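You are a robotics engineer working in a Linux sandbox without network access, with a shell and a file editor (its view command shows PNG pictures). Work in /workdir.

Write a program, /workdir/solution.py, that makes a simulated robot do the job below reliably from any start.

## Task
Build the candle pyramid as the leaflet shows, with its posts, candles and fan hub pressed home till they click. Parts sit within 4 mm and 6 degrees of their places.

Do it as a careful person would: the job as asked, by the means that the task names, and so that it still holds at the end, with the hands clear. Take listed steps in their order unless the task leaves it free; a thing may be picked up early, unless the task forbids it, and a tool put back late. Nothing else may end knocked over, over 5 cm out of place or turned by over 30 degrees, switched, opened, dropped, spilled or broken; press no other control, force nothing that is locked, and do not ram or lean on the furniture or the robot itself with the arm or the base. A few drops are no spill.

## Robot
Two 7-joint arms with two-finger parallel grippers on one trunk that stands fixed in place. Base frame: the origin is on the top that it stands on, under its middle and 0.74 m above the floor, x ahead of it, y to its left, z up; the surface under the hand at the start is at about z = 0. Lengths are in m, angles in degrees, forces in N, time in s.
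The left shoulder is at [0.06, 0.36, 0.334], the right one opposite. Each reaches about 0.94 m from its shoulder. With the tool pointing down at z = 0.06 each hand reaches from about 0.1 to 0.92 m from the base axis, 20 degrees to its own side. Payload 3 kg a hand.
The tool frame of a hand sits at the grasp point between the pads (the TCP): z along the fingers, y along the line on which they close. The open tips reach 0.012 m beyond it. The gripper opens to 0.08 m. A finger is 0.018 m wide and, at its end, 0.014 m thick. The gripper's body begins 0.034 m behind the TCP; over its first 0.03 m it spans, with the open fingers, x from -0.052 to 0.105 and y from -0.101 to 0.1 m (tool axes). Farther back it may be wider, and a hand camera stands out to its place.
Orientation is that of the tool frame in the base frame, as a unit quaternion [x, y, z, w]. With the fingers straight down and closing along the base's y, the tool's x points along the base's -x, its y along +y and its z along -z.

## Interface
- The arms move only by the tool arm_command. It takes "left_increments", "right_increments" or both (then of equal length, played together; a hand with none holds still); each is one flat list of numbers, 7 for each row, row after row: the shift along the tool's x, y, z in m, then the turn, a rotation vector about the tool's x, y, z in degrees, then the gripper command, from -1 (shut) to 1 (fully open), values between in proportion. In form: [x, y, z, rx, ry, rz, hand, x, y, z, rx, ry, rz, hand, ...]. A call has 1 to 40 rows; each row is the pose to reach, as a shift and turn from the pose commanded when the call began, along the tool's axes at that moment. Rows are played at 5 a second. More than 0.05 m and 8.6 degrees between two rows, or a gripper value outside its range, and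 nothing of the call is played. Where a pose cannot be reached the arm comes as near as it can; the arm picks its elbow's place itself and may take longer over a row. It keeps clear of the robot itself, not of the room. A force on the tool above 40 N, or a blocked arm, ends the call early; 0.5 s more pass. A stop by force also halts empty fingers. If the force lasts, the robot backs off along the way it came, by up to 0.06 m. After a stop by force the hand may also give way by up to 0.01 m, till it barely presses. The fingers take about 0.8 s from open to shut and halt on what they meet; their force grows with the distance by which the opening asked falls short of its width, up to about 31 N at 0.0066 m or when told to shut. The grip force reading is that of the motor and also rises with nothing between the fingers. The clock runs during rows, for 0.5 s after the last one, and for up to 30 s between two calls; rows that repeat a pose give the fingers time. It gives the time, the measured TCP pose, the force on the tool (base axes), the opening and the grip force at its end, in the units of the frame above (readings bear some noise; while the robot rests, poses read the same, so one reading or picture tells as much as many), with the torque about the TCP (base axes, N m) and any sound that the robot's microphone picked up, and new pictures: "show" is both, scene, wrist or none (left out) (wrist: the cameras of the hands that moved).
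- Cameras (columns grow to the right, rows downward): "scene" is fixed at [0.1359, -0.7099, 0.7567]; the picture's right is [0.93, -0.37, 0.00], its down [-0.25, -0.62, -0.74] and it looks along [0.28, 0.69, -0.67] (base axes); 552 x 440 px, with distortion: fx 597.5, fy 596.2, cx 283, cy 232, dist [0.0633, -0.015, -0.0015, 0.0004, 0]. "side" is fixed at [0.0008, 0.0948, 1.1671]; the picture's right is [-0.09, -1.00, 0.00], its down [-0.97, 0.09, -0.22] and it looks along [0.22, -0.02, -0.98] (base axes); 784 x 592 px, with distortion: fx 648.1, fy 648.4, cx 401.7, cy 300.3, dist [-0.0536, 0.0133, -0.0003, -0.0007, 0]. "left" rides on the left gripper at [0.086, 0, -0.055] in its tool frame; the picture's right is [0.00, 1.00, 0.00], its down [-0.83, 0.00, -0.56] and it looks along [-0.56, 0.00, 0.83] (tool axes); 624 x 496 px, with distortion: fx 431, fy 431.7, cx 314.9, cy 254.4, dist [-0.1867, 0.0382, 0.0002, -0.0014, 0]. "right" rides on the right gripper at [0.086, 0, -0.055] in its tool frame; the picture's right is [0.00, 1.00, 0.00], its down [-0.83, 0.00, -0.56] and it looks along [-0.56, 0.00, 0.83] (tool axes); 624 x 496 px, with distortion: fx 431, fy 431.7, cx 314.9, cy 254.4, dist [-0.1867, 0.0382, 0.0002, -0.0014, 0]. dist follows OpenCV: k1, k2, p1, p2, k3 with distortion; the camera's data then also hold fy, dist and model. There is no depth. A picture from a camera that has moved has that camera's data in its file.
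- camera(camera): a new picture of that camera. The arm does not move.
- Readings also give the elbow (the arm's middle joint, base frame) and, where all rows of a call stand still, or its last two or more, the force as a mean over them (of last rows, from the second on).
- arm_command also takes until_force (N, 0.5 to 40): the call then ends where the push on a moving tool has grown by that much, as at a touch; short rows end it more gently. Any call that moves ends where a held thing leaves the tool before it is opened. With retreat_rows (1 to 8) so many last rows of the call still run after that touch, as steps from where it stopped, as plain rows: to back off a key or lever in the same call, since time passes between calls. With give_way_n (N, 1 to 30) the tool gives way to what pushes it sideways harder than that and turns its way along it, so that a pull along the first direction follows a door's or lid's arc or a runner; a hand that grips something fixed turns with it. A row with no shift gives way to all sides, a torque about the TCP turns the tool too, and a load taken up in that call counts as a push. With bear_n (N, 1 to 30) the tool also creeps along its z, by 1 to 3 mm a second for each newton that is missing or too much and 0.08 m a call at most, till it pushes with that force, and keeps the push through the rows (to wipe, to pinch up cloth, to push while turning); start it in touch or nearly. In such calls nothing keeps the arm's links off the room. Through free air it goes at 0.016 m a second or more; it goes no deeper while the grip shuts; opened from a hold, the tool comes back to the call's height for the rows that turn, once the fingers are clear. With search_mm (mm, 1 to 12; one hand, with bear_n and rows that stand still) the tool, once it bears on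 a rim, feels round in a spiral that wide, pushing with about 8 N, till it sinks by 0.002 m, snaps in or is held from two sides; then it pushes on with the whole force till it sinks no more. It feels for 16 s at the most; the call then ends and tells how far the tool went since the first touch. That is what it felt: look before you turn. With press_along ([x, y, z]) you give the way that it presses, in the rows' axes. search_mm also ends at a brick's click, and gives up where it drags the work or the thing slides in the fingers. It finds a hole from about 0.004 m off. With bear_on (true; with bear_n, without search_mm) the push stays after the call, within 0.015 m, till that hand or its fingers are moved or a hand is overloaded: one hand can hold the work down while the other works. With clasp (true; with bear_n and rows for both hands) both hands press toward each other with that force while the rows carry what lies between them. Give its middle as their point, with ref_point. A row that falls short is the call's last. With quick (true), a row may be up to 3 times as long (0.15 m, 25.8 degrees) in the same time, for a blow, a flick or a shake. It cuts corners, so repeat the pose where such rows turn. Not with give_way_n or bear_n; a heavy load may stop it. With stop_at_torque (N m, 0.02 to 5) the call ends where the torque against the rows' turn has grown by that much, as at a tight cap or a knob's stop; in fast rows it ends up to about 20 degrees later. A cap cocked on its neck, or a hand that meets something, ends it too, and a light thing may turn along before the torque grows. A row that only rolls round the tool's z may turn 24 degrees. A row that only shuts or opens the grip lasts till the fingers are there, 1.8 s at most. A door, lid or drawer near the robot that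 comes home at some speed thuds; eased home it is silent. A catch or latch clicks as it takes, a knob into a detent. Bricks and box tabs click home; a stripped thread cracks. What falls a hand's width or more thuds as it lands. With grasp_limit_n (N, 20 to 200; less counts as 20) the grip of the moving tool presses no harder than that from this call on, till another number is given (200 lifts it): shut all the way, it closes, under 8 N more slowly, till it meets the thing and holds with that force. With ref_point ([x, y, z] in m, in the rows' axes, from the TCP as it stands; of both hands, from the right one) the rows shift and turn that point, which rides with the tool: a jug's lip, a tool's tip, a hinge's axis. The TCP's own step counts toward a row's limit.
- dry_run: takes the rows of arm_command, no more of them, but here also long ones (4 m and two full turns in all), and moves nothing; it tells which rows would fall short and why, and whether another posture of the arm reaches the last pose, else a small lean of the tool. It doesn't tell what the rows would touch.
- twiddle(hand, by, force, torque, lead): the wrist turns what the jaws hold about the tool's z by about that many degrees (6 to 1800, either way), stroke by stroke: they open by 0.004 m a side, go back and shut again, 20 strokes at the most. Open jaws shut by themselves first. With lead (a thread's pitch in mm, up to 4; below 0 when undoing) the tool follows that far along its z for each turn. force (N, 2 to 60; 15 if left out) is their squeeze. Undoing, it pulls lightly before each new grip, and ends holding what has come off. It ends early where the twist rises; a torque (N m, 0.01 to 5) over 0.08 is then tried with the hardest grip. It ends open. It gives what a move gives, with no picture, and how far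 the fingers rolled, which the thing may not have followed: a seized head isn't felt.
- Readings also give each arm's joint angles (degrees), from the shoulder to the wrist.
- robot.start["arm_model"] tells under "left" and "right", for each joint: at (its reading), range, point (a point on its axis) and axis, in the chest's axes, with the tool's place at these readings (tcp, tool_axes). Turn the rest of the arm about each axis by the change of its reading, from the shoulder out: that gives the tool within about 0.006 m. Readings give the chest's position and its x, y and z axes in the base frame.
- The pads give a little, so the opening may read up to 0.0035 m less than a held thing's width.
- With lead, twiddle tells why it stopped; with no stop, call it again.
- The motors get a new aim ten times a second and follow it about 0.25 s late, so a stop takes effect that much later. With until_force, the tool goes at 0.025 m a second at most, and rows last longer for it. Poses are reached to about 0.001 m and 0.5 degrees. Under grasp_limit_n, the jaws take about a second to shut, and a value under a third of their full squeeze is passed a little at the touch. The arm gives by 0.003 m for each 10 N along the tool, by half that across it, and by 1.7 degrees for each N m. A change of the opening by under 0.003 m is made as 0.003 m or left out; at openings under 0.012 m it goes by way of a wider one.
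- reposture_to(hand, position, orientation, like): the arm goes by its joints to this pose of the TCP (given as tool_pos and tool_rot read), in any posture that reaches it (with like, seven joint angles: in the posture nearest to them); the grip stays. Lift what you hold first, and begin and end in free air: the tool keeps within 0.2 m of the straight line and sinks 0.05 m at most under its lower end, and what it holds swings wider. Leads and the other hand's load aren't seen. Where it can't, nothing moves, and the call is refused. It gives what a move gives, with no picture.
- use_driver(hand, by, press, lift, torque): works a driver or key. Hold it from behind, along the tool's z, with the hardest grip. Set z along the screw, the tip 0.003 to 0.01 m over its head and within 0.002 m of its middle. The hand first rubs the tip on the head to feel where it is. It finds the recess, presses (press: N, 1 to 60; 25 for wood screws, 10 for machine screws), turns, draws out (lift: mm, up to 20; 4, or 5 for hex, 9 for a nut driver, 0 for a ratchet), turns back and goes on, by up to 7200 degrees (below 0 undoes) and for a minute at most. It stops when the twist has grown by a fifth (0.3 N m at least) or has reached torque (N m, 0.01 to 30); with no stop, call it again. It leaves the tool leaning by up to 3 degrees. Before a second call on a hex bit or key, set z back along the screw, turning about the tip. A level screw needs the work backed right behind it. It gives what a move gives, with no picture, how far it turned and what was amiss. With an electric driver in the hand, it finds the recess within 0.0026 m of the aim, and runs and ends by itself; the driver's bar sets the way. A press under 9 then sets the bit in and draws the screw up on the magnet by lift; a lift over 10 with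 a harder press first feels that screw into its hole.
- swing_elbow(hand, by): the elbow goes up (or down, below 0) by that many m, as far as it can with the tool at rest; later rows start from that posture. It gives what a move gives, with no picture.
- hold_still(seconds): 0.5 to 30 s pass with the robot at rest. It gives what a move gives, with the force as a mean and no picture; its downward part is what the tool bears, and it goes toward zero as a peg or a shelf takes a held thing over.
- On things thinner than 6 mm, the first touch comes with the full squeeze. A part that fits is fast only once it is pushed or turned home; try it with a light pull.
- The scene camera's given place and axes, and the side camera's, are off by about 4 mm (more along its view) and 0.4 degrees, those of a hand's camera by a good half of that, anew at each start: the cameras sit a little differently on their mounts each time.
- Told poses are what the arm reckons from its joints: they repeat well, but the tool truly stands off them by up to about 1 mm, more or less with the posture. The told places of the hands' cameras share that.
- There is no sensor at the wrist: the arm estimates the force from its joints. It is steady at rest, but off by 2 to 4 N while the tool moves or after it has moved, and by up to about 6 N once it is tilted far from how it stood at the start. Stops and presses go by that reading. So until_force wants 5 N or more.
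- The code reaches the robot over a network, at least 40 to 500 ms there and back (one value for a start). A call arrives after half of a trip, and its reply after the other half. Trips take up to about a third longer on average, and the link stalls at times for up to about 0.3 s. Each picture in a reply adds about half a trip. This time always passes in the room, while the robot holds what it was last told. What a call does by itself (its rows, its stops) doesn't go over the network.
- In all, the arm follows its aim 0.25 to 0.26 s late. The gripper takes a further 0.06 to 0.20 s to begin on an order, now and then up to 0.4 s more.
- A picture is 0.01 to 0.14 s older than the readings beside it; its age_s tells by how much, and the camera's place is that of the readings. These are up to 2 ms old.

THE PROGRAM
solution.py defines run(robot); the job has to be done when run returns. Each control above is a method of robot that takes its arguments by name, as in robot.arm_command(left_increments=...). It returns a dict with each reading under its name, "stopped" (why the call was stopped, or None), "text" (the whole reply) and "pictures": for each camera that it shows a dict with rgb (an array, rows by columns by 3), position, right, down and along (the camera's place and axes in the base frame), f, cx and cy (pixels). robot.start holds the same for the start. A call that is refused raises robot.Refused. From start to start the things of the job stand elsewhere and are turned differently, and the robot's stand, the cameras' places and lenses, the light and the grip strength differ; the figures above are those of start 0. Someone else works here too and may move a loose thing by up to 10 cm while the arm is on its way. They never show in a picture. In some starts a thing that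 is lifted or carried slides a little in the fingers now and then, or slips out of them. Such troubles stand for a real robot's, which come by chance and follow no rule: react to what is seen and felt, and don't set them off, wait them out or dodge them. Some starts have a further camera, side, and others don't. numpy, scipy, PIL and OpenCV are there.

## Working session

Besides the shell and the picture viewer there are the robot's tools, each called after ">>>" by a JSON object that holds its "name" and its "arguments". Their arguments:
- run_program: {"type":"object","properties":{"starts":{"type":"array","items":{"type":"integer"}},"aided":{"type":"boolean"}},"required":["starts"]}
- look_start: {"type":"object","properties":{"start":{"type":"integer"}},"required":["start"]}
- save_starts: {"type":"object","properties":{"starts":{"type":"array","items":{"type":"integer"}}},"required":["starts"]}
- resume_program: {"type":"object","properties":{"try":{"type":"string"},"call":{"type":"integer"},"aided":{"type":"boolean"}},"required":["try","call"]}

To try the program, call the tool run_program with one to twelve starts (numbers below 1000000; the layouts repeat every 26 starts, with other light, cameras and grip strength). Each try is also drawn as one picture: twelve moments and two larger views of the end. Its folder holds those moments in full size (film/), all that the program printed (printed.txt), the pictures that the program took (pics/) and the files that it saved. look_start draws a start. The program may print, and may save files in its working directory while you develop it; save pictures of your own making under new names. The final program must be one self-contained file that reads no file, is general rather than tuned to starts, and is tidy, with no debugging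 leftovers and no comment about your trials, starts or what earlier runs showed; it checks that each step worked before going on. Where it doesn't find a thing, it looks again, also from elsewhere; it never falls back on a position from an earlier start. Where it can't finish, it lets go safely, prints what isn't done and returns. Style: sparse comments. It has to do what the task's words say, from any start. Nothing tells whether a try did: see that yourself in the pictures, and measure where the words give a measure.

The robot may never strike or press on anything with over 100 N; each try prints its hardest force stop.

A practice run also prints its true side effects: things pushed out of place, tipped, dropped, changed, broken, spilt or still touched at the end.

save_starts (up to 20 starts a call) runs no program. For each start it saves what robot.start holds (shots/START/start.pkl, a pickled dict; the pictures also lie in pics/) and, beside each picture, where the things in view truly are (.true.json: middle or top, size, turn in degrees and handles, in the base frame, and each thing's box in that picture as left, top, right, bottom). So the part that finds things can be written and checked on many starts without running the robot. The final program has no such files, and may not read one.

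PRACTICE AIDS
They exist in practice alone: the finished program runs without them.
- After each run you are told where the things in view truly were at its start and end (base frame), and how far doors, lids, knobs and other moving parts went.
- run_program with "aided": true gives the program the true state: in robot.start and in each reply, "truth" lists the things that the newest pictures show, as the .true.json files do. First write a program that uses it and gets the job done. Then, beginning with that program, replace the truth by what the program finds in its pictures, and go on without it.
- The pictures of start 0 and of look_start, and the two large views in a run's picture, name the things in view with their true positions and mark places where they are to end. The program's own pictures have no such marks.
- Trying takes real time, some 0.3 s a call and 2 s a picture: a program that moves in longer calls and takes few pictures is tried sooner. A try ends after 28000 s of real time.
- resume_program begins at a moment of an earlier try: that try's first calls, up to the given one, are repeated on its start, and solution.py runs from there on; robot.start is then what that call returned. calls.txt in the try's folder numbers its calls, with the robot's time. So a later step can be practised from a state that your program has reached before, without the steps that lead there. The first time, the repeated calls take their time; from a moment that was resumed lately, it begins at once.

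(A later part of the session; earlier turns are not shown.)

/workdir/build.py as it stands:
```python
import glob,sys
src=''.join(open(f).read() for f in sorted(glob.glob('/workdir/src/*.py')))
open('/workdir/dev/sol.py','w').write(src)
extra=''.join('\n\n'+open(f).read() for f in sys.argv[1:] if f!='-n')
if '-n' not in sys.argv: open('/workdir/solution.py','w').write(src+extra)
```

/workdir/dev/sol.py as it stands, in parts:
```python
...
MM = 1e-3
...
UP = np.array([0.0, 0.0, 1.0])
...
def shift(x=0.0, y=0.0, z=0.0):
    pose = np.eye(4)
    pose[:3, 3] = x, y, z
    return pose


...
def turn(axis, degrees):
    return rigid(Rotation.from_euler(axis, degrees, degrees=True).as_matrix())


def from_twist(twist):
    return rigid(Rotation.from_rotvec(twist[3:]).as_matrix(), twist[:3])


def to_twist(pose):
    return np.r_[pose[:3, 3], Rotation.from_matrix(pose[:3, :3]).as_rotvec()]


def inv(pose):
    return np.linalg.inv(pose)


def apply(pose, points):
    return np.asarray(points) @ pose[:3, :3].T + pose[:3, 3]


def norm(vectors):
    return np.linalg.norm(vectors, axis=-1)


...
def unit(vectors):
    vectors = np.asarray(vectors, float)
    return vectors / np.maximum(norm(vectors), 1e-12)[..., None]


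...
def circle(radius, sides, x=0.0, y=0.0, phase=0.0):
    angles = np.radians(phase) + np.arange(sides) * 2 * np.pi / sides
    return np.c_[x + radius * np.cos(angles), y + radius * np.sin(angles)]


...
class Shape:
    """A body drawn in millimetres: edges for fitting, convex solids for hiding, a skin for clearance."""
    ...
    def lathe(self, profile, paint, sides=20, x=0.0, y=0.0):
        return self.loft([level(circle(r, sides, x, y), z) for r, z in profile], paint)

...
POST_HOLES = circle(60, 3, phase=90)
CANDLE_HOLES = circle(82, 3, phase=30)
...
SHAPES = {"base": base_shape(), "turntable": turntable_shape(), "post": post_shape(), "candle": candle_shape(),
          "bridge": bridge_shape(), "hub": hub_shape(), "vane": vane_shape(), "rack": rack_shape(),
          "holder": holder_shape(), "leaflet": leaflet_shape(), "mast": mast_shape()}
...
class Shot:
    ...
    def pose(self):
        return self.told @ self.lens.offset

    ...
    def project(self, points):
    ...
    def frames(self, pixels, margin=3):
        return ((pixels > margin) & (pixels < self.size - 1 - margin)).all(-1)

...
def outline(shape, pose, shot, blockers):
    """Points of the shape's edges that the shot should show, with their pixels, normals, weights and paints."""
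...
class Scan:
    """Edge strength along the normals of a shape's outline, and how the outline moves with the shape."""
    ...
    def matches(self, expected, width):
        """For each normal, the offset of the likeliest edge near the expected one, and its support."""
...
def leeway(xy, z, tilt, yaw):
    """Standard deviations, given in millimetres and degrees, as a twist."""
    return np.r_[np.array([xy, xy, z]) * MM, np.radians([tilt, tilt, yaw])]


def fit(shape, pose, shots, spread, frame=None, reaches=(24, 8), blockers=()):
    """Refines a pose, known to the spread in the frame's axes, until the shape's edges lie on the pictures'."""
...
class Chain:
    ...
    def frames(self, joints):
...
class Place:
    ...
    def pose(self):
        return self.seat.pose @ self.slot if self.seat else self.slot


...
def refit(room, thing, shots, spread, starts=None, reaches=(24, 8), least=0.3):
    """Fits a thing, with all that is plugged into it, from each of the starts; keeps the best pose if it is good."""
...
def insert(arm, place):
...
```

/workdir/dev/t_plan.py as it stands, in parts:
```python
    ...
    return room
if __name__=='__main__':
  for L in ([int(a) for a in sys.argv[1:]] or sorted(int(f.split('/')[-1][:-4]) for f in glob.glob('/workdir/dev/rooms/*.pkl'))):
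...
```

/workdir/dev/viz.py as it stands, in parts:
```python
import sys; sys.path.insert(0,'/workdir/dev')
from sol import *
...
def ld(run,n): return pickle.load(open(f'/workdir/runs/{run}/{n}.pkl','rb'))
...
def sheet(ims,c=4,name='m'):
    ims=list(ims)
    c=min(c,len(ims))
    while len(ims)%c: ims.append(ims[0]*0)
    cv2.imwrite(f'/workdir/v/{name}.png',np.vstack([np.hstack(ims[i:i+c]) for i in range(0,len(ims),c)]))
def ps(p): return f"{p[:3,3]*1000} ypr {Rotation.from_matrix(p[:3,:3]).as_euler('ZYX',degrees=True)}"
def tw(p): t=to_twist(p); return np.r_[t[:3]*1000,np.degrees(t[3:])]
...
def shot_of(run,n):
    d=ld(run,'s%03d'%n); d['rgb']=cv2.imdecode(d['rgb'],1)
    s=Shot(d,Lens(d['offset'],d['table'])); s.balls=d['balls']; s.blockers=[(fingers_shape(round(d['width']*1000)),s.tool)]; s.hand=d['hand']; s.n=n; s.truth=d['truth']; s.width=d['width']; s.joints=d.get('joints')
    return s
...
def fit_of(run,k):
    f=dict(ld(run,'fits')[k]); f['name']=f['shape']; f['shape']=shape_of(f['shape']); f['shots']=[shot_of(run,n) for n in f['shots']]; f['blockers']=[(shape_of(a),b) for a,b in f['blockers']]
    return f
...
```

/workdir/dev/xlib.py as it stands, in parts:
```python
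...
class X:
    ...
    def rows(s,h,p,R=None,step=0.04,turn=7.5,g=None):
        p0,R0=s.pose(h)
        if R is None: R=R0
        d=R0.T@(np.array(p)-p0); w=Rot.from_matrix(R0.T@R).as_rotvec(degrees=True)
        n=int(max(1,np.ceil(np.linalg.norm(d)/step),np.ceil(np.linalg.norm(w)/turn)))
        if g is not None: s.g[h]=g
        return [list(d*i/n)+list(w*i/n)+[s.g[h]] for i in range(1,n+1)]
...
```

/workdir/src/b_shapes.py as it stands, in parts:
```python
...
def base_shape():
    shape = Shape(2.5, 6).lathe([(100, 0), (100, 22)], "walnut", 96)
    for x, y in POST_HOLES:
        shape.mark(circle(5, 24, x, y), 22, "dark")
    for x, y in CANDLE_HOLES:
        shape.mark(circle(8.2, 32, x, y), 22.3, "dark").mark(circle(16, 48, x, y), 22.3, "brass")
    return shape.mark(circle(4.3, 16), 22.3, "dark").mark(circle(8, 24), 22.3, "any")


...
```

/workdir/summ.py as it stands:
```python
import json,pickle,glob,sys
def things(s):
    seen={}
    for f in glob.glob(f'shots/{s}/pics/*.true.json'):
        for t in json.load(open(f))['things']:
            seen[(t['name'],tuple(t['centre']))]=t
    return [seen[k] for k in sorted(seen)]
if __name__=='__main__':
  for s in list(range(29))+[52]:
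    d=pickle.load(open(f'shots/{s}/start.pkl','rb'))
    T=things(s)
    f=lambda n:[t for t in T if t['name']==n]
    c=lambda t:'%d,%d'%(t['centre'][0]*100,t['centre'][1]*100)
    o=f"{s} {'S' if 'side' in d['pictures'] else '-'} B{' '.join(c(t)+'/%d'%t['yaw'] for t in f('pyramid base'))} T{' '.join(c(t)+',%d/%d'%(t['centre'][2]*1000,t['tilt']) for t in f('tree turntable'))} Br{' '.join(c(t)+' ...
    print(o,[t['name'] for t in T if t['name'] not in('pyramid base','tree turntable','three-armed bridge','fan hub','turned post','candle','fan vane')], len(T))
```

```bash
cd /workdir && cat > dev/ba.py <<'EOF'
import sys; sys.path.insert(0,'/workdir/dev')
from viz import *
def obs(shape,pose,shot,blockers=()):
    pts=apply(inv(pose),outline(shape,pose,shot,blockers)[0]); sc=Scan(shape,pose,[shot],pose,4,blockers)
    off,sup=sc.matches(np.zeros(len(pts)),1.5); return pts,off,sup*sc.weights*(sup>.25),sc.motion,sc.lens_motion
def base_feats(p):
    F={}; r=norm(p[:,:2]); rad=np.c_[unit(p[:,:2]),0*r]; Z=np.tile(UP,(len(p),1))
    def add(n,m,d): F[n]=d*m[:,None]
    top=(r>99)&(p[:,2]>21.9); bot=(r>99)&(p[:,2]<.1)
    add('Rtop',top,rad); add('Rbot',(r>99)&~top,rad); add('ztop',top,Z); add('zbot',bot,Z)
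    for n,C,rr in (('ph',POST_HOLES,5),('ch',CANDLE_HOLES,8.2),('ring',CANDLE_HOLES,16),('mh',np.zeros((1,2)),4.3),('mr',np.zeros((1,2)),8)):
        d=p[:,None,:2]-C; k=norm(d).argmin(1); d=d[np.arange(len(p)),k]; m=(abs(norm(d)-rr)<.3)&(r<99)
        add(n+'_r',m,np.c_[unit(d),0*r]); add(n+'_z',m,Z)
        if len(C)>1: add(n+'_R',m,np.c_[unit(C[k]),0*r])
    return F
if __name__=='__main__':
    D=[]
    for run in ('013_start27','013_start8'):
        B=[p for k,p,_ in ld(run,'room') if k=='base'][0]; bl=[(SHAPES[k],p) for k,p,_ in ld(run,'room') if k!='base']
        for n in range(20):
            s=shot_of(run,n); f=fit(SHAPES['base'],B,[s],leeway(2,2,.3,1),blockers=bl)
            if f.quality>.55:
                p,off,w,M,L=obs(SHAPES['base'],f.pose,s,bl)
                if w.sum()<80: continue
                F=base_feats(p*1000); J=np.stack([(M[:,:3]*v).sum(1)*MM for v in F.values()],1)
                D.append((run+s.hand,off+M@to_twist(inv(B)@f.pose),w,M,L,J,s,B)); print(run,n,s.hand,'dist %.2f'%norm(s.eye-B[:3,3]),'q%.2f'%f.quality,tw(inv(B)@f.pose))
    names=list(F); G=sorted({d[0] for d in D}); nP=len(names)+2; N=nP+12*len(G)+6*len(D)
    H=np.zeros((N,N)); g=np.zeros(N); rows=[]
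    for i,(k,off,w,M,L,J,s,B) in enumerate(D):
        A=np.zeros((len(w),N)); A[:,:nP-2]=J; outer=np.abs(J[:,:2]).sum(1)>0; A[:,nP-2]=outer; A[:,nP-1]=~outer; j=nP+12*G.index(k); A[:,j:j+6]=M; A[:,j+6:j+12]=L; j=nP+12*len(G)+6*i; A[:,j:j+6]=L
        H+=A.T*w@A*4; g+=A.T@(w*off)*4; rows.append((A,off,w))
    sp=np.r_[np.ones(nP-2),.5,.5,np.tile(np.r_[leeway(5,3,.2,2),leeway(5,5,1,1)],len(G)),np.tile(leeway(.4,.4,.05,.05),len(D))]
    C=inv(H+np.diag(sp**-2.)); x=C@g
    for n,v,sd in zip(names+['bias_out','bias_in'],x,np.sqrt(np.diag(C))): print(n,'%.2f +- %.2f'%(v,sd),end=' | ')
    print()
    for j,k in enumerate(G):
        v=x[nP+12*j:nP+12*j+12]; d=next(d for d in D if d[0]==k); print(k,ps(d[7]@from_twist(v[:6])),'lens',tw(d[6].lens.offset@from_twist(v[6:])))
    print('shot noise',x[nP+12*len(G):].reshape(-1,6).std(0)*([1000]*3+[57]*3),'rms px',np.sqrt(np.mean([np.average((A@x-o)**2,weights=w) for A,o,w in rows])))
EOF
python dev/ba.py
```

```text
Traceback (most recent call last):
  File "/workdir/dev/ba.py", line 21, in <module>
    s=shot_of(run,n); f=fit(SHAPES['base'],B,[s],leeway(2,2,.3,1),blockers=bl)
                        ~~~^^^^^^^^^^^^^^^^^^^^^^^^^^^^^^^^^^^^^^^^^^^^^^^^^^^
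  File "/workdir/dev/sol.py", line 523, in fit
    scan = Scan(shape, moved, shots, frame @ shift(*twist[:3]), reach, blockers)
  File "/workdir/dev/sol.py", line 446, in __init__
    parts = [self.along_normals(shot, frame, *outline(shape, pose, shot, blockers)) for shot in shots]
             ~~~~~~~~~~~~~~~~~~^^^^^^^^^^^^^^^^^^^^^^^^^^^^^^^^^^^^^^^^^^^^^^^^^^^^
  File "/workdir/dev/sol.py", line 461, in along_normals
    support *= 0.3 + 0.7 * paint_at(shot, lines - across * 2, paints[:, None])
                           ~~~~~~~~^^^^^^^^^^^^^^^^^^^^^^^^^^^^^^^^^^^^^^^^^^^
  File "/workdir/dev/sol.py", line 410, in paint_at
    return shot.paints[row, column, paints]
           ^^^^^^^^^^^
  File "/workdir/dev/sol.py", line 377, in paints
    light, a, b = cv2.split(self.tones - self.lens.table)
                            ~~~~~~~~~~~^~~~~~~~~~~~~~~~~
TypeError: unsupported operand type(s) for -: 'float' and 'NoneType'
```

```bash
cd /workdir && python - <<'EOF'
p='/workdir/dev/ba.py'; s=open(p).read()
s=s.replace("        for n in range(20):\n            s=shot_of(run,n);","        LS={shot_of(run,n).hand:shot_of(run,n).lens for n in range(20,50)}\n        for n in range(20):\n            s=shot_of(run,n); s.lens=LS[s.hand];")
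open(p,'w').write(s)
EOF
python dev/ba.py
```

```text
013_start27 0 left dist 0.64 q0.76 [ 1.63  0.5  -0.35 -0.02 -0.03  0.02]
013_start27 1 left dist 0.63 q0.78 [ 1.12  1.16  0.56  0.03 -0.09  0.05]
013_start27 2 left dist 0.52 q0.80 [ 0.75  2.    2.89  0.18  0.05 -0.05]
013_start27 3 left dist 0.53 q0.80 [ 2.98  0.53  1.97  0.04 -0.25 -0.02]
013_start27 6 right dist 0.56 q0.80 [-1.05 -0.29  2.08 -0.06  0.05 -0.  ]
013_start27 7 right dist 0.57 q0.79 [ 0.74 -1.61  1.79 -0.15 -0.05  0.04]
013_start27 8 right dist 0.47 q0.77 [ 0.58  0.81  3.23  0.22 -0.15 -0.02]
013_start27 9 right dist 0.47 q0.77 [ 0.7  -0.76  1.19 -0.12 -0.21  0.03]
013_start27 10 left dist 0.47 q0.78 [ 2.19 -0.15  1.27 -0.29 -0.09 -0.01]
013_start27 11 left dist 0.47 q0.76 [ 0.63  0.3   2.26 -0.05  0.18 -0.01]
013_start27 12 left dist 0.24 q0.69 [ 1.03  0.59 -0.15  0.13 -0.33 -0.09]
013_start27 13 left dist 0.24 q0.70 [ 1.21  1.05  0.49  0.35  0.16 -0.09]
013_start27 14 left dist 0.24 q0.70 [ 1.28  0.36  0.36 -0.43 -0.08 -0.02]
013_start27 15 left dist 0.24 q0.69 [ 1.01  0.48  0.48  0.02  0.27 -0.04]
013_start27 16 right dist 0.24 q0.68 [ 0.13 -0.04  0.28  0.22  0.3   0.04]
013_start27 17 right dist 0.24 q0.71 [-0.16  0.19 -0.01 -0.35 -0.01 -0.04]
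013_start27 18 right dist 0.24 q0.71 [ 0.11  0.39  0.28  0.22 -0.26  0.03]
013_start27 19 right dist 0.24 q0.68 [-0.57  0.33 -0.41 -0.18 -0.2   0.01]
013_start8 1 left dist 0.63 q0.73 [-0.94  0.82  2.23 -0.04 -0.04 -0.09]
013_start8 2 left dist 0.52 q0.74 [-0.45  1.49  3.83  0.04 -0.15 -0.06]
013_start8 3 left dist 0.55 q0.75 [-1.5  -0.78  2.79 -0.22  0.07 -0.16]
013_start8 6 right dist 0.55 q0.72 [-1.47  1.09  2.55  0.04  0.08 -0.03]
013_start8 7 right dist 0.57 q0.76 [-1.94 -0.81  1.76 -0.    0.09  0.1 ]
013_start8 8 right dist 0.47 q0.75 [ 0.39 -0.46  2.74 -0.07 -0.11  0.02]
013_start8 9 right dist 0.47 q0.71 [-1.17 -1.01  1.43 -0.28  0.18  0.05]
013_start8 10 left dist 0.47 q0.75 [-2.33  0.42  1.44 -0.08  0.24 -0.08]
013_start8 11 left dist 0.47 q0.75 [-2.21  1.46  3.14  0.16  0.11 -0.06]
013_start8 12 left dist 0.24 q0.69 [-1.19  0.59  0.88 -0.38  0.15 -0.04]
013_start8 13 left dist 0.24 q0.70 [-0.92  0.85  1.46  0.27 -0.3  -0.13]
013_start8 14 left dist 0.24 q0.68 [-0.76  1.24  0.1  -0.12  0.34 -0.11]
013_start8 15 left dist 0.24 q0.68 [-1.16  0.68  0.23  0.22  0.14 -0.05]
013_start8 16 right dist 0.24 q0.66 [ 0.19  0.04  0.23  0.16 -0.26  0.12]
013_start8 17 right dist 0.24 q0.68 [0.02 0.19 0.06 0.05 0.35 0.03]
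013_start8 18 right dist 0.24 q0.70 [ 0.09 -0.05  0.16  0.01  0.02 -0.03]
013_start8 19 right dist 0.24 q0.67 [ 0.21  0.07  0.05 -0.28  0.22  0.05]
Rtop 1.06 +- 0.07 | Rbot 0.82 +- 0.07 | ztop -1.28 +- 0.37 | zbot 1.86 +- 0.38 | ph_r 0.04 +- 0.01 | ph_z -0.06 +- 0.37 | ph_R -0.04 +- 0.04 | ch_r 0.17 +- 0.01 | ch_z 0.12 +- 0.37 | ch_R 0.06 +- 0.05 | ring_r 0.16 +- 0.02 | ring_z 0.15 +- 0.37 | ring_R 0.07 +- 0.04 | mh_r 0.02 +- 0.02 | mh_z -0.19 +- 0.37 | mr_r 0.24 +- 0.02 | mr_z -0.23 +- 0.37 | bias_out 0.24 +- 0.04 | bias_in -0.24 +- 0.02 | 
013_start27left [396.63  54.29   0.39] ypr [28.87 -0.02 -0.  ] lens [ 0.64 -3.51 -3.67 -0.28  0.13 -0.09]
013_start27right [395.68  53.28   0.16] ypr [29.01 -0.1  -0.02] lens [-2.12 -3.   -0.32 -0.19  0.08 -0.09]
013_start8left [364.42  34.64   0.31] ypr [113.52   0.14  -0.04] lens [-1.82 -0.68 -2.16 -0.15  0.29  0.09]
013_start8right [364.71  36.21  -0.3 ] ypr [113.58   0.13  -0.07] lens [ 1.2  -1.25 -1.78 -0.2   0.42 -0.06]
shot noise [0.21 0.23 0.31 0.04 0.03 0.02] rms px 0.3053423624373963
```

```bash
cd /workdir && cat > /tmp/t.py <<'EOF'
import sys; sys.path.insert(0,'/workdir/dev')
from ba import *
marks=Shape(2.5,6).lathe([(100,0),(100,22)],"walnut",96); n0=len(marks.edge_rows); marks.edge_rows=SHAPES['base'].edge_rows[n0:]
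R=[]; ims=[]
for run in ('013_start27','013_start8'):
    B=[p for k,p,_ in ld(run,'room') if k=='base'][0]; bl=[(SHAPES[k],p) for k,p,_ in ld(run,'room') if k!='base']
    LS={shot_of(run,n).hand:shot_of(run,n).lens for n in range(20,50)}
    for n in range(12,20):
        s=shot_of(run,n); s.lens=LS[s.hand]; f=fit(marks,B,[s],leeway(2,2,.2,1),blockers=bl)
        p,off,w,M,L=obs(SHAPES['base'],f.pose,s,bl); m=(norm(p[:,:2])>.099)&(w>.3)
        gr=(M[m,:2]*unit(p[m,:2])).sum(1); gz=M[m,2]; R.append(np.c_[np.degrees(np.arctan2(gz,gr)),off[m]/np.hypot(gr,gz)*1000,p[m,2],np.degrees(np.arctan2(p[m,1],p[m,0]))])
        if n in (12,17):
            c=unit(apply(inv(f.pose),s.eye)[:2])
            for a in (0,70):
                u,v=s.project(apply(f.pose@turn('z',a),(*c*.1,.011))); ims.append(cv2.resize(cv2.getRectSubPix(np.ascontiguousarray(s.rgb[:,:,::-1]),(100,100),(u,v)),(400,400),interpolation=cv2.INTER_CUBIC))
R=np.vstack(R)
for a in range(-70,70,8):
    m=(R[:,0]>=a)&(R[:,0]<a+8)
    if m.sum()>10: print(a+4,m.sum(),'%.2f %.2f'%(np.median(R[m,1]),R[m,1].std()),np.median(R[m,2]))
print([(k,round(abs(np.mean((R[:,1]-R[:,1].mean())*np.exp(1j*k*np.radians(R[:,3])))),3)) for k in (12,16,24,32,36,48)])
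sheet(ims[:4])
EOF
python /tmp/t.py
```

```text
-2 439 -0.32 0.44 0.0
14 179 0.86 0.12 0.022
22 369 0.50 0.13 0.022
30 429 0.26 0.10 0.022
38 540 0.05 0.10 0.022
46 1210 -0.18 0.11 0.022
54 150 -0.27 0.08 0.022
[(12, np.float64(0.01)), (16, np.float64(0.005)), (24, np.float64(0.007)), (32, np.float64(0.003)), (36, np.float64(0.004)), (48, np.float64(0.013))]
```

View /workdir/v/m.png

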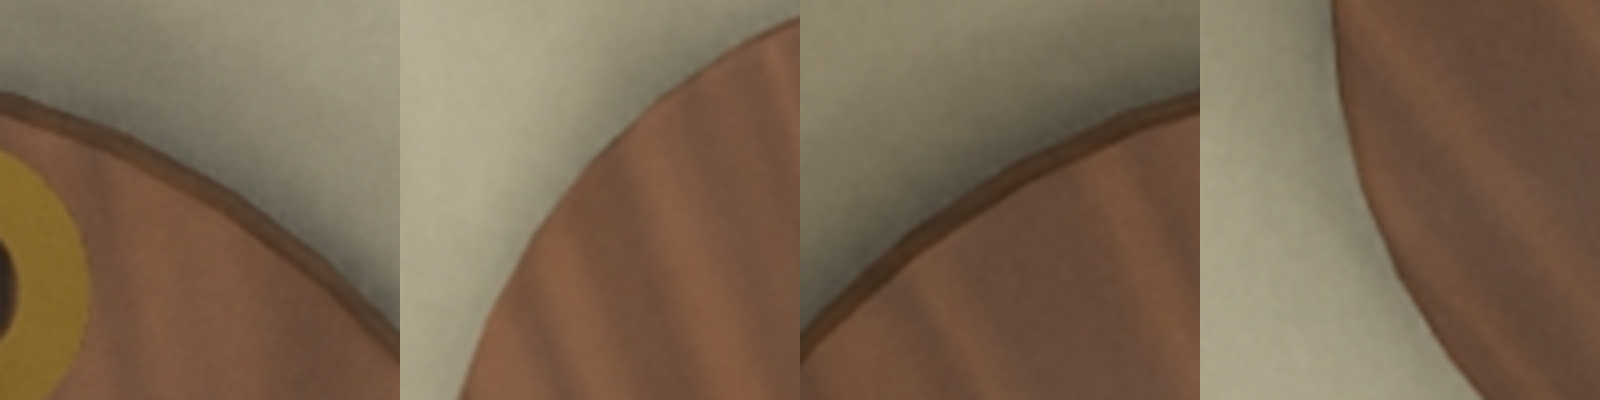

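```bash
cd /workdir && python - <<'EOF'
p='/workdir/src/b_shapes.py'; s=open(p).read()
s=s.replace('''    shape = Shape(2.5, 6).lathe([(100, 0), (100, 22)], "walnut", 96)''','''    shape = Shape(2.5, 6).lathe([(100.6, 0), (101.7, 3.5), (101.7, 18.3), (100.9, 20.7), (99.5, 22)], "walnut", 80)''')
s=s.replace("circle(8.2, 32, x, y), 22.3","circle(8.3, 32, x, y), 22.4").replace("circle(16, 48, x, y), 22.3","circle(16.1, 48, x, y), 22.4")
open(p,'w').write(s)
p='/workdir/dev/ba.py'; s=open(p).read()
s=s.replace("p[:,2]>21.9","p[:,2]>18").replace("p[:,2]<.1","p[:,2]<4").replace("8.2),","8.3),").replace(",16),",",16.1),")
open(p,'w').write(s)
EOF
python build.py -n; python dev/ba.py | tail -16
cat > /tmp/t.py <<'EOF'
import sys; sys.path.insert(0,'/workdir/dev')
from ba import *
ims=[]
def crop(s,shape,pose,pt,w,bl=()):
    c=s.project(apply(pose,np.array(pt)*MM)); k=400/w; M=np.array([[-k,0,200+k*c[0]],[0,-k,200+k*c[1]]])
    im=cv2.warpAffine(np.ascontiguousarray(s.rgb[:,:,::-1]),M,(400,400),flags=cv2.INTER_CUBIC)
    for u,v in outline(shape,pose,s,bl)[1]@M[:,:2].T+M[:,2]: cv2.circle(im,(int(u*16),int(v*16)),12,(255,0,0),-1,cv2.LINE_AA,4)
    ims.append(im)
run='013_start27'
f=fit_of(run,43); s=f['shots'][0]; B=refit(f,shape=SHAPES['base'],pose=f['out']).pose
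for h in POST_HOLES: 
    P=B@shift(*h*MM,.01)
    if s.frames(s.project(apply(P,(0,0,.13)))): crop(s,SHAPES['post'],P,(0,0,125),130)
f=fit_of(run,16); s=f['shots'][0]; crop(s,SHAPES['post'],f['out'],(0,0,125),180); crop(s,SHAPES['post'],f['out'],(0,0,22),70)
f=fit_of(run,13); s=f['shots'][0];  crop(s,SHAPES['post'],f['out'],(0,0,22),70)
f=fit_of(run,7); s=f['shots'][0]; B=refit(f,pose=f['out']).pose; T=B@shift(z=.004)
crop(s,SHAPES['turntable'],T,(0,0,196),60); crop(s,SHAPES['turntable'],T,(0,0,120),80); crop(s,SHAPES['turntable'],T,(0,0,30),150)
f=fit_of(run,67); s=f['shots'][0]; B=refit(f,shape=SHAPES['base'],pose=f['out']).pose; C=fit_of(run,69)['out']
h=min(CANDLE_HOLES,key=lambda h:norm(apply(B,(*h*MM,.01))-C[:3,3])); crop(s,SHAPES['candle'],B@shift(*h*MM,.01),(0,0,48),170)
f=fit_of(run,60); crop(f['shots'][0],SHAPES['candle'],f['out'],(0,0,5),70); crop(f['shots'][0],SHAPES['candle'],f['out'],(0,0,68),160)
sheet(ims[-12:])
EOF
python /tmp/t.py
```

```text
013_start8 10 left dist 0.47 q0.80 [-1.07  0.99 -0.33 -0.04  0.08 -0.08]
013_start8 11 left dist 0.47 q0.80 [-1.73  0.44  0.3  -0.03  0.02 -0.07]
013_start8 12 left dist 0.24 q0.81 [-1.41  1.03  0.35 -0.01  0.18 -0.07]
013_start8 13 left dist 0.24 q0.81 [-1.46  0.64  0.86  0.08  0.05 -0.12]
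013_start8 14 left dist 0.24 q0.82 [-0.67  1.28  0.05 -0.07  0.19 -0.12]
013_start8 15 left dist 0.24 q0.78 [-1.12  0.55  0.12  0.03  0.04 -0.02]
013_start8 16 right dist 0.24 q0.79 [ 0.16 -0.13  0.1  -0.03 -0.13  0.1 ]
013_start8 17 right dist 0.24 q0.80 [ 0.38  0.03 -0.4  -0.1   0.05  0.02]
013_start8 18 right dist 0.24 q0.82 [ 0.02 -0.01  0.11  0.06  0.16 -0.03]
013_start8 19 right dist 0.24 q0.79 [ 0.36  0.34 -0.25 -0.    0.14  0.08]
Rtop 0.30 +- 0.07 | Rbot 0.21 +- 0.07 | ztop 0.02 +- 0.37 | zbot 0.96 +- 0.38 | ph_r 0.03 +- 0.01 | ph_z -0.09 +- 0.37 | ph_R -0.08 +- 0.03 | ch_r 0.07 +- 0.01 | ch_z -0.01 +- 0.37 | ch_R 0.01 +- 0.04 | ring_r 0.05 +- 0.02 | ring_z 0.03 +- 0.37 | ring_R 0.02 +- 0.04 | mh_r 0.01 +- 0.02 | mh_z -0.23 +- 0.37 | mr_r 0.23 +- 0.02 | mr_z -0.28 +- 0.37 | bias_out -0.09 +- 0.04 | bias_in -0.23 +- 0.02 | 
013_start27left [396.64  54.25   0.39] ypr [28.92 -0.06  0.02] lens [ 0.47 -2.85 -3.79 -0.17  0.15 -0.12]
013_start27right [395.71  53.14   0.28] ypr [28.95 -0.07 -0.04] lens [-1.89 -2.58 -0.45 -0.13  0.04 -0.04]
013_start8left [364.46  34.58   0.14] ypr [113.52   0.15  -0.03] lens [-1.92 -0.51 -1.94 -0.11  0.31  0.09]
013_start8right [364.7   36.22  -0.28] ypr [113.59   0.1   -0.06] lens [ 1.19 -1.12 -1.54 -0.18  0.43 -0.08]
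shot noise [0.19 0.15 0.23 0.02 0.02 0.01] rms px 0.18691549928453144
```

View /workdir/v/m.png

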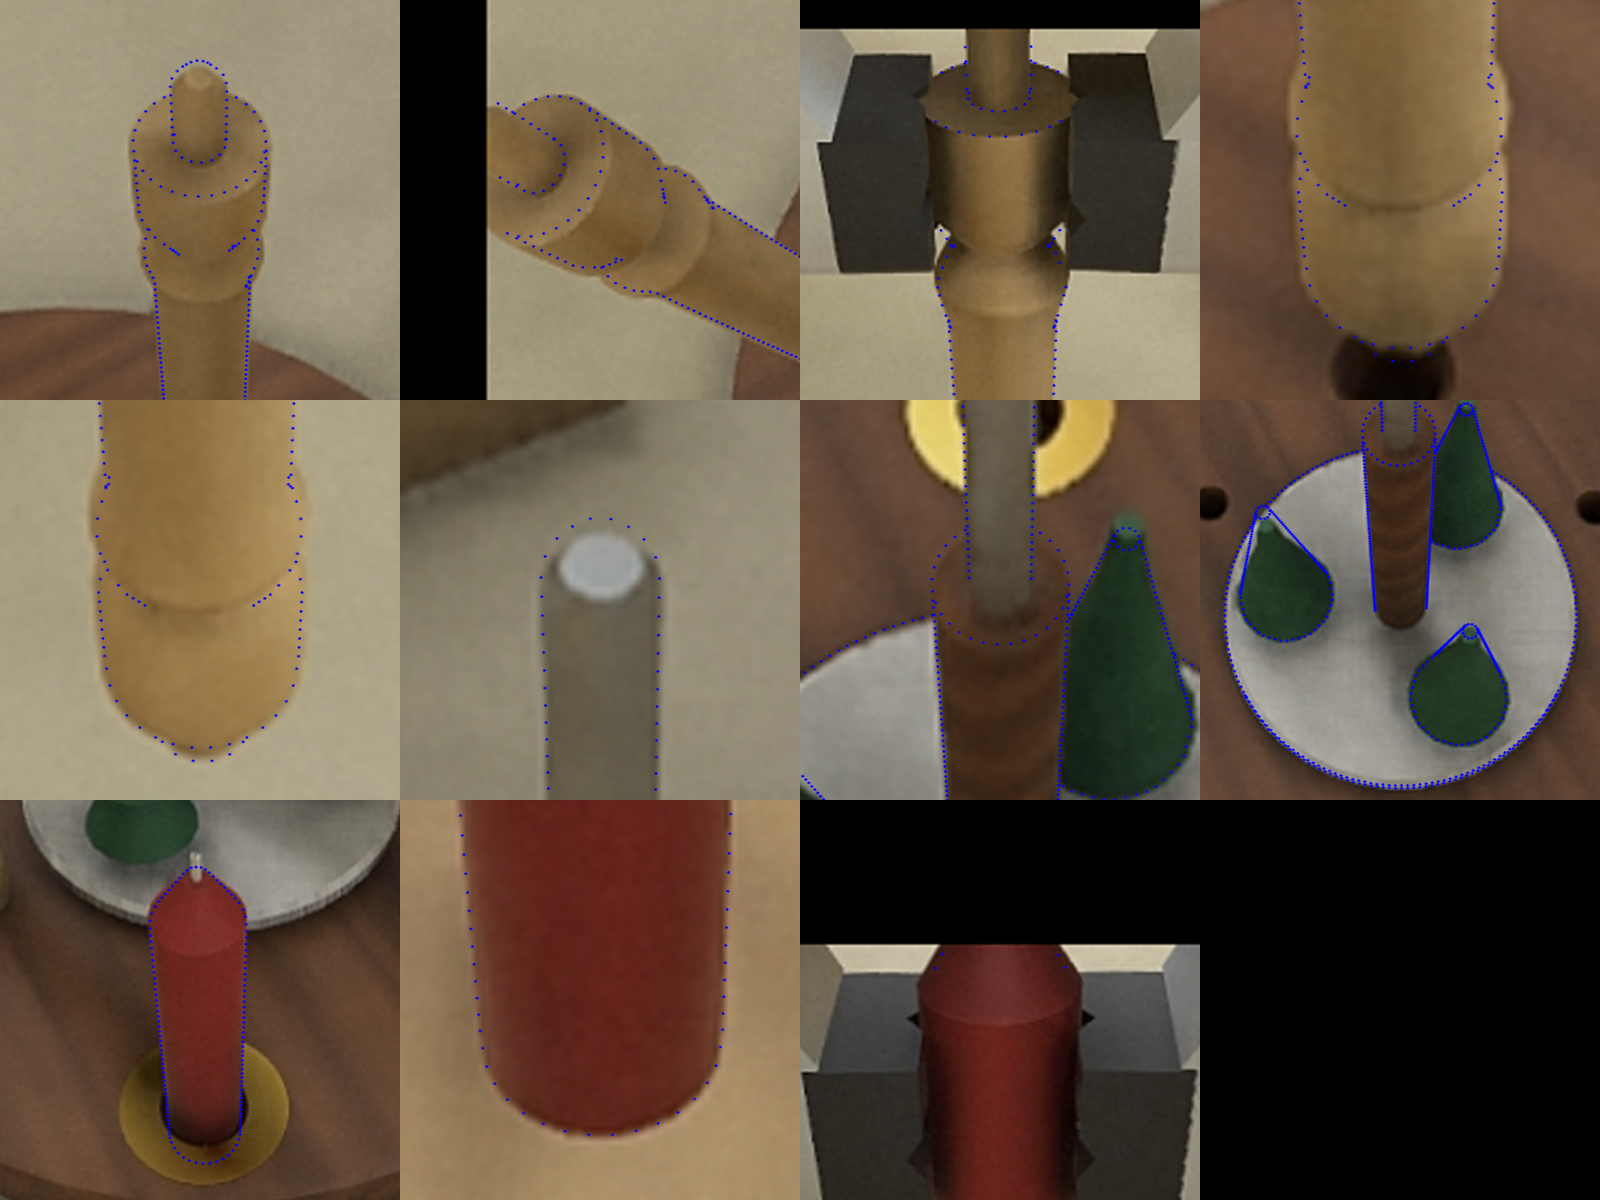

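```bash
cd /workdir && wc -l src/*.py dev/*.py && ls runs
```

```text
   197 src/a_geom.py
   107 src/b_shapes.py
   256 src/c_vision.py
    75 src/d_search.py
   100 src/e_chain.py
   103 src/f_room.py
   176 src/g_arm.py
   112 src/h_survey.py
   154 src/i_plan.py
    83 src/j_see.py
   143 src/k_work.py
    39 dev/ba.py
    16 dev/e1.py
    24 dev/e2.py
    51 dev/e3.py
    50 dev/e4.py
    26 dev/e5.py
    26 dev/e6.py
    17 dev/e7.py
    27 dev/e8.py
    13 dev/e9.py
    91 dev/hooks.py
    10 dev/mont.py
    22 dev/optshape.py
    21 dev/rect.py
  1506 dev/sol.py
    20 dev/t_plan.py
    34 dev/t_survey.py
    16 dev/tri.py
    11 dev/vf.py
    49 dev/viz.py
    87 dev/xlib.py
  3662 total
003_start0
004_start6
005_start8
006_start8
007_start8
008_start8
009_start0
010_start28
010_start30
010_start35
010_start36
010_start38
010_start42
010_start44
010_start46
010_start49
011_start27
011_start56
012_start27
012_start8
013_start27
013_start8
014_start27
```

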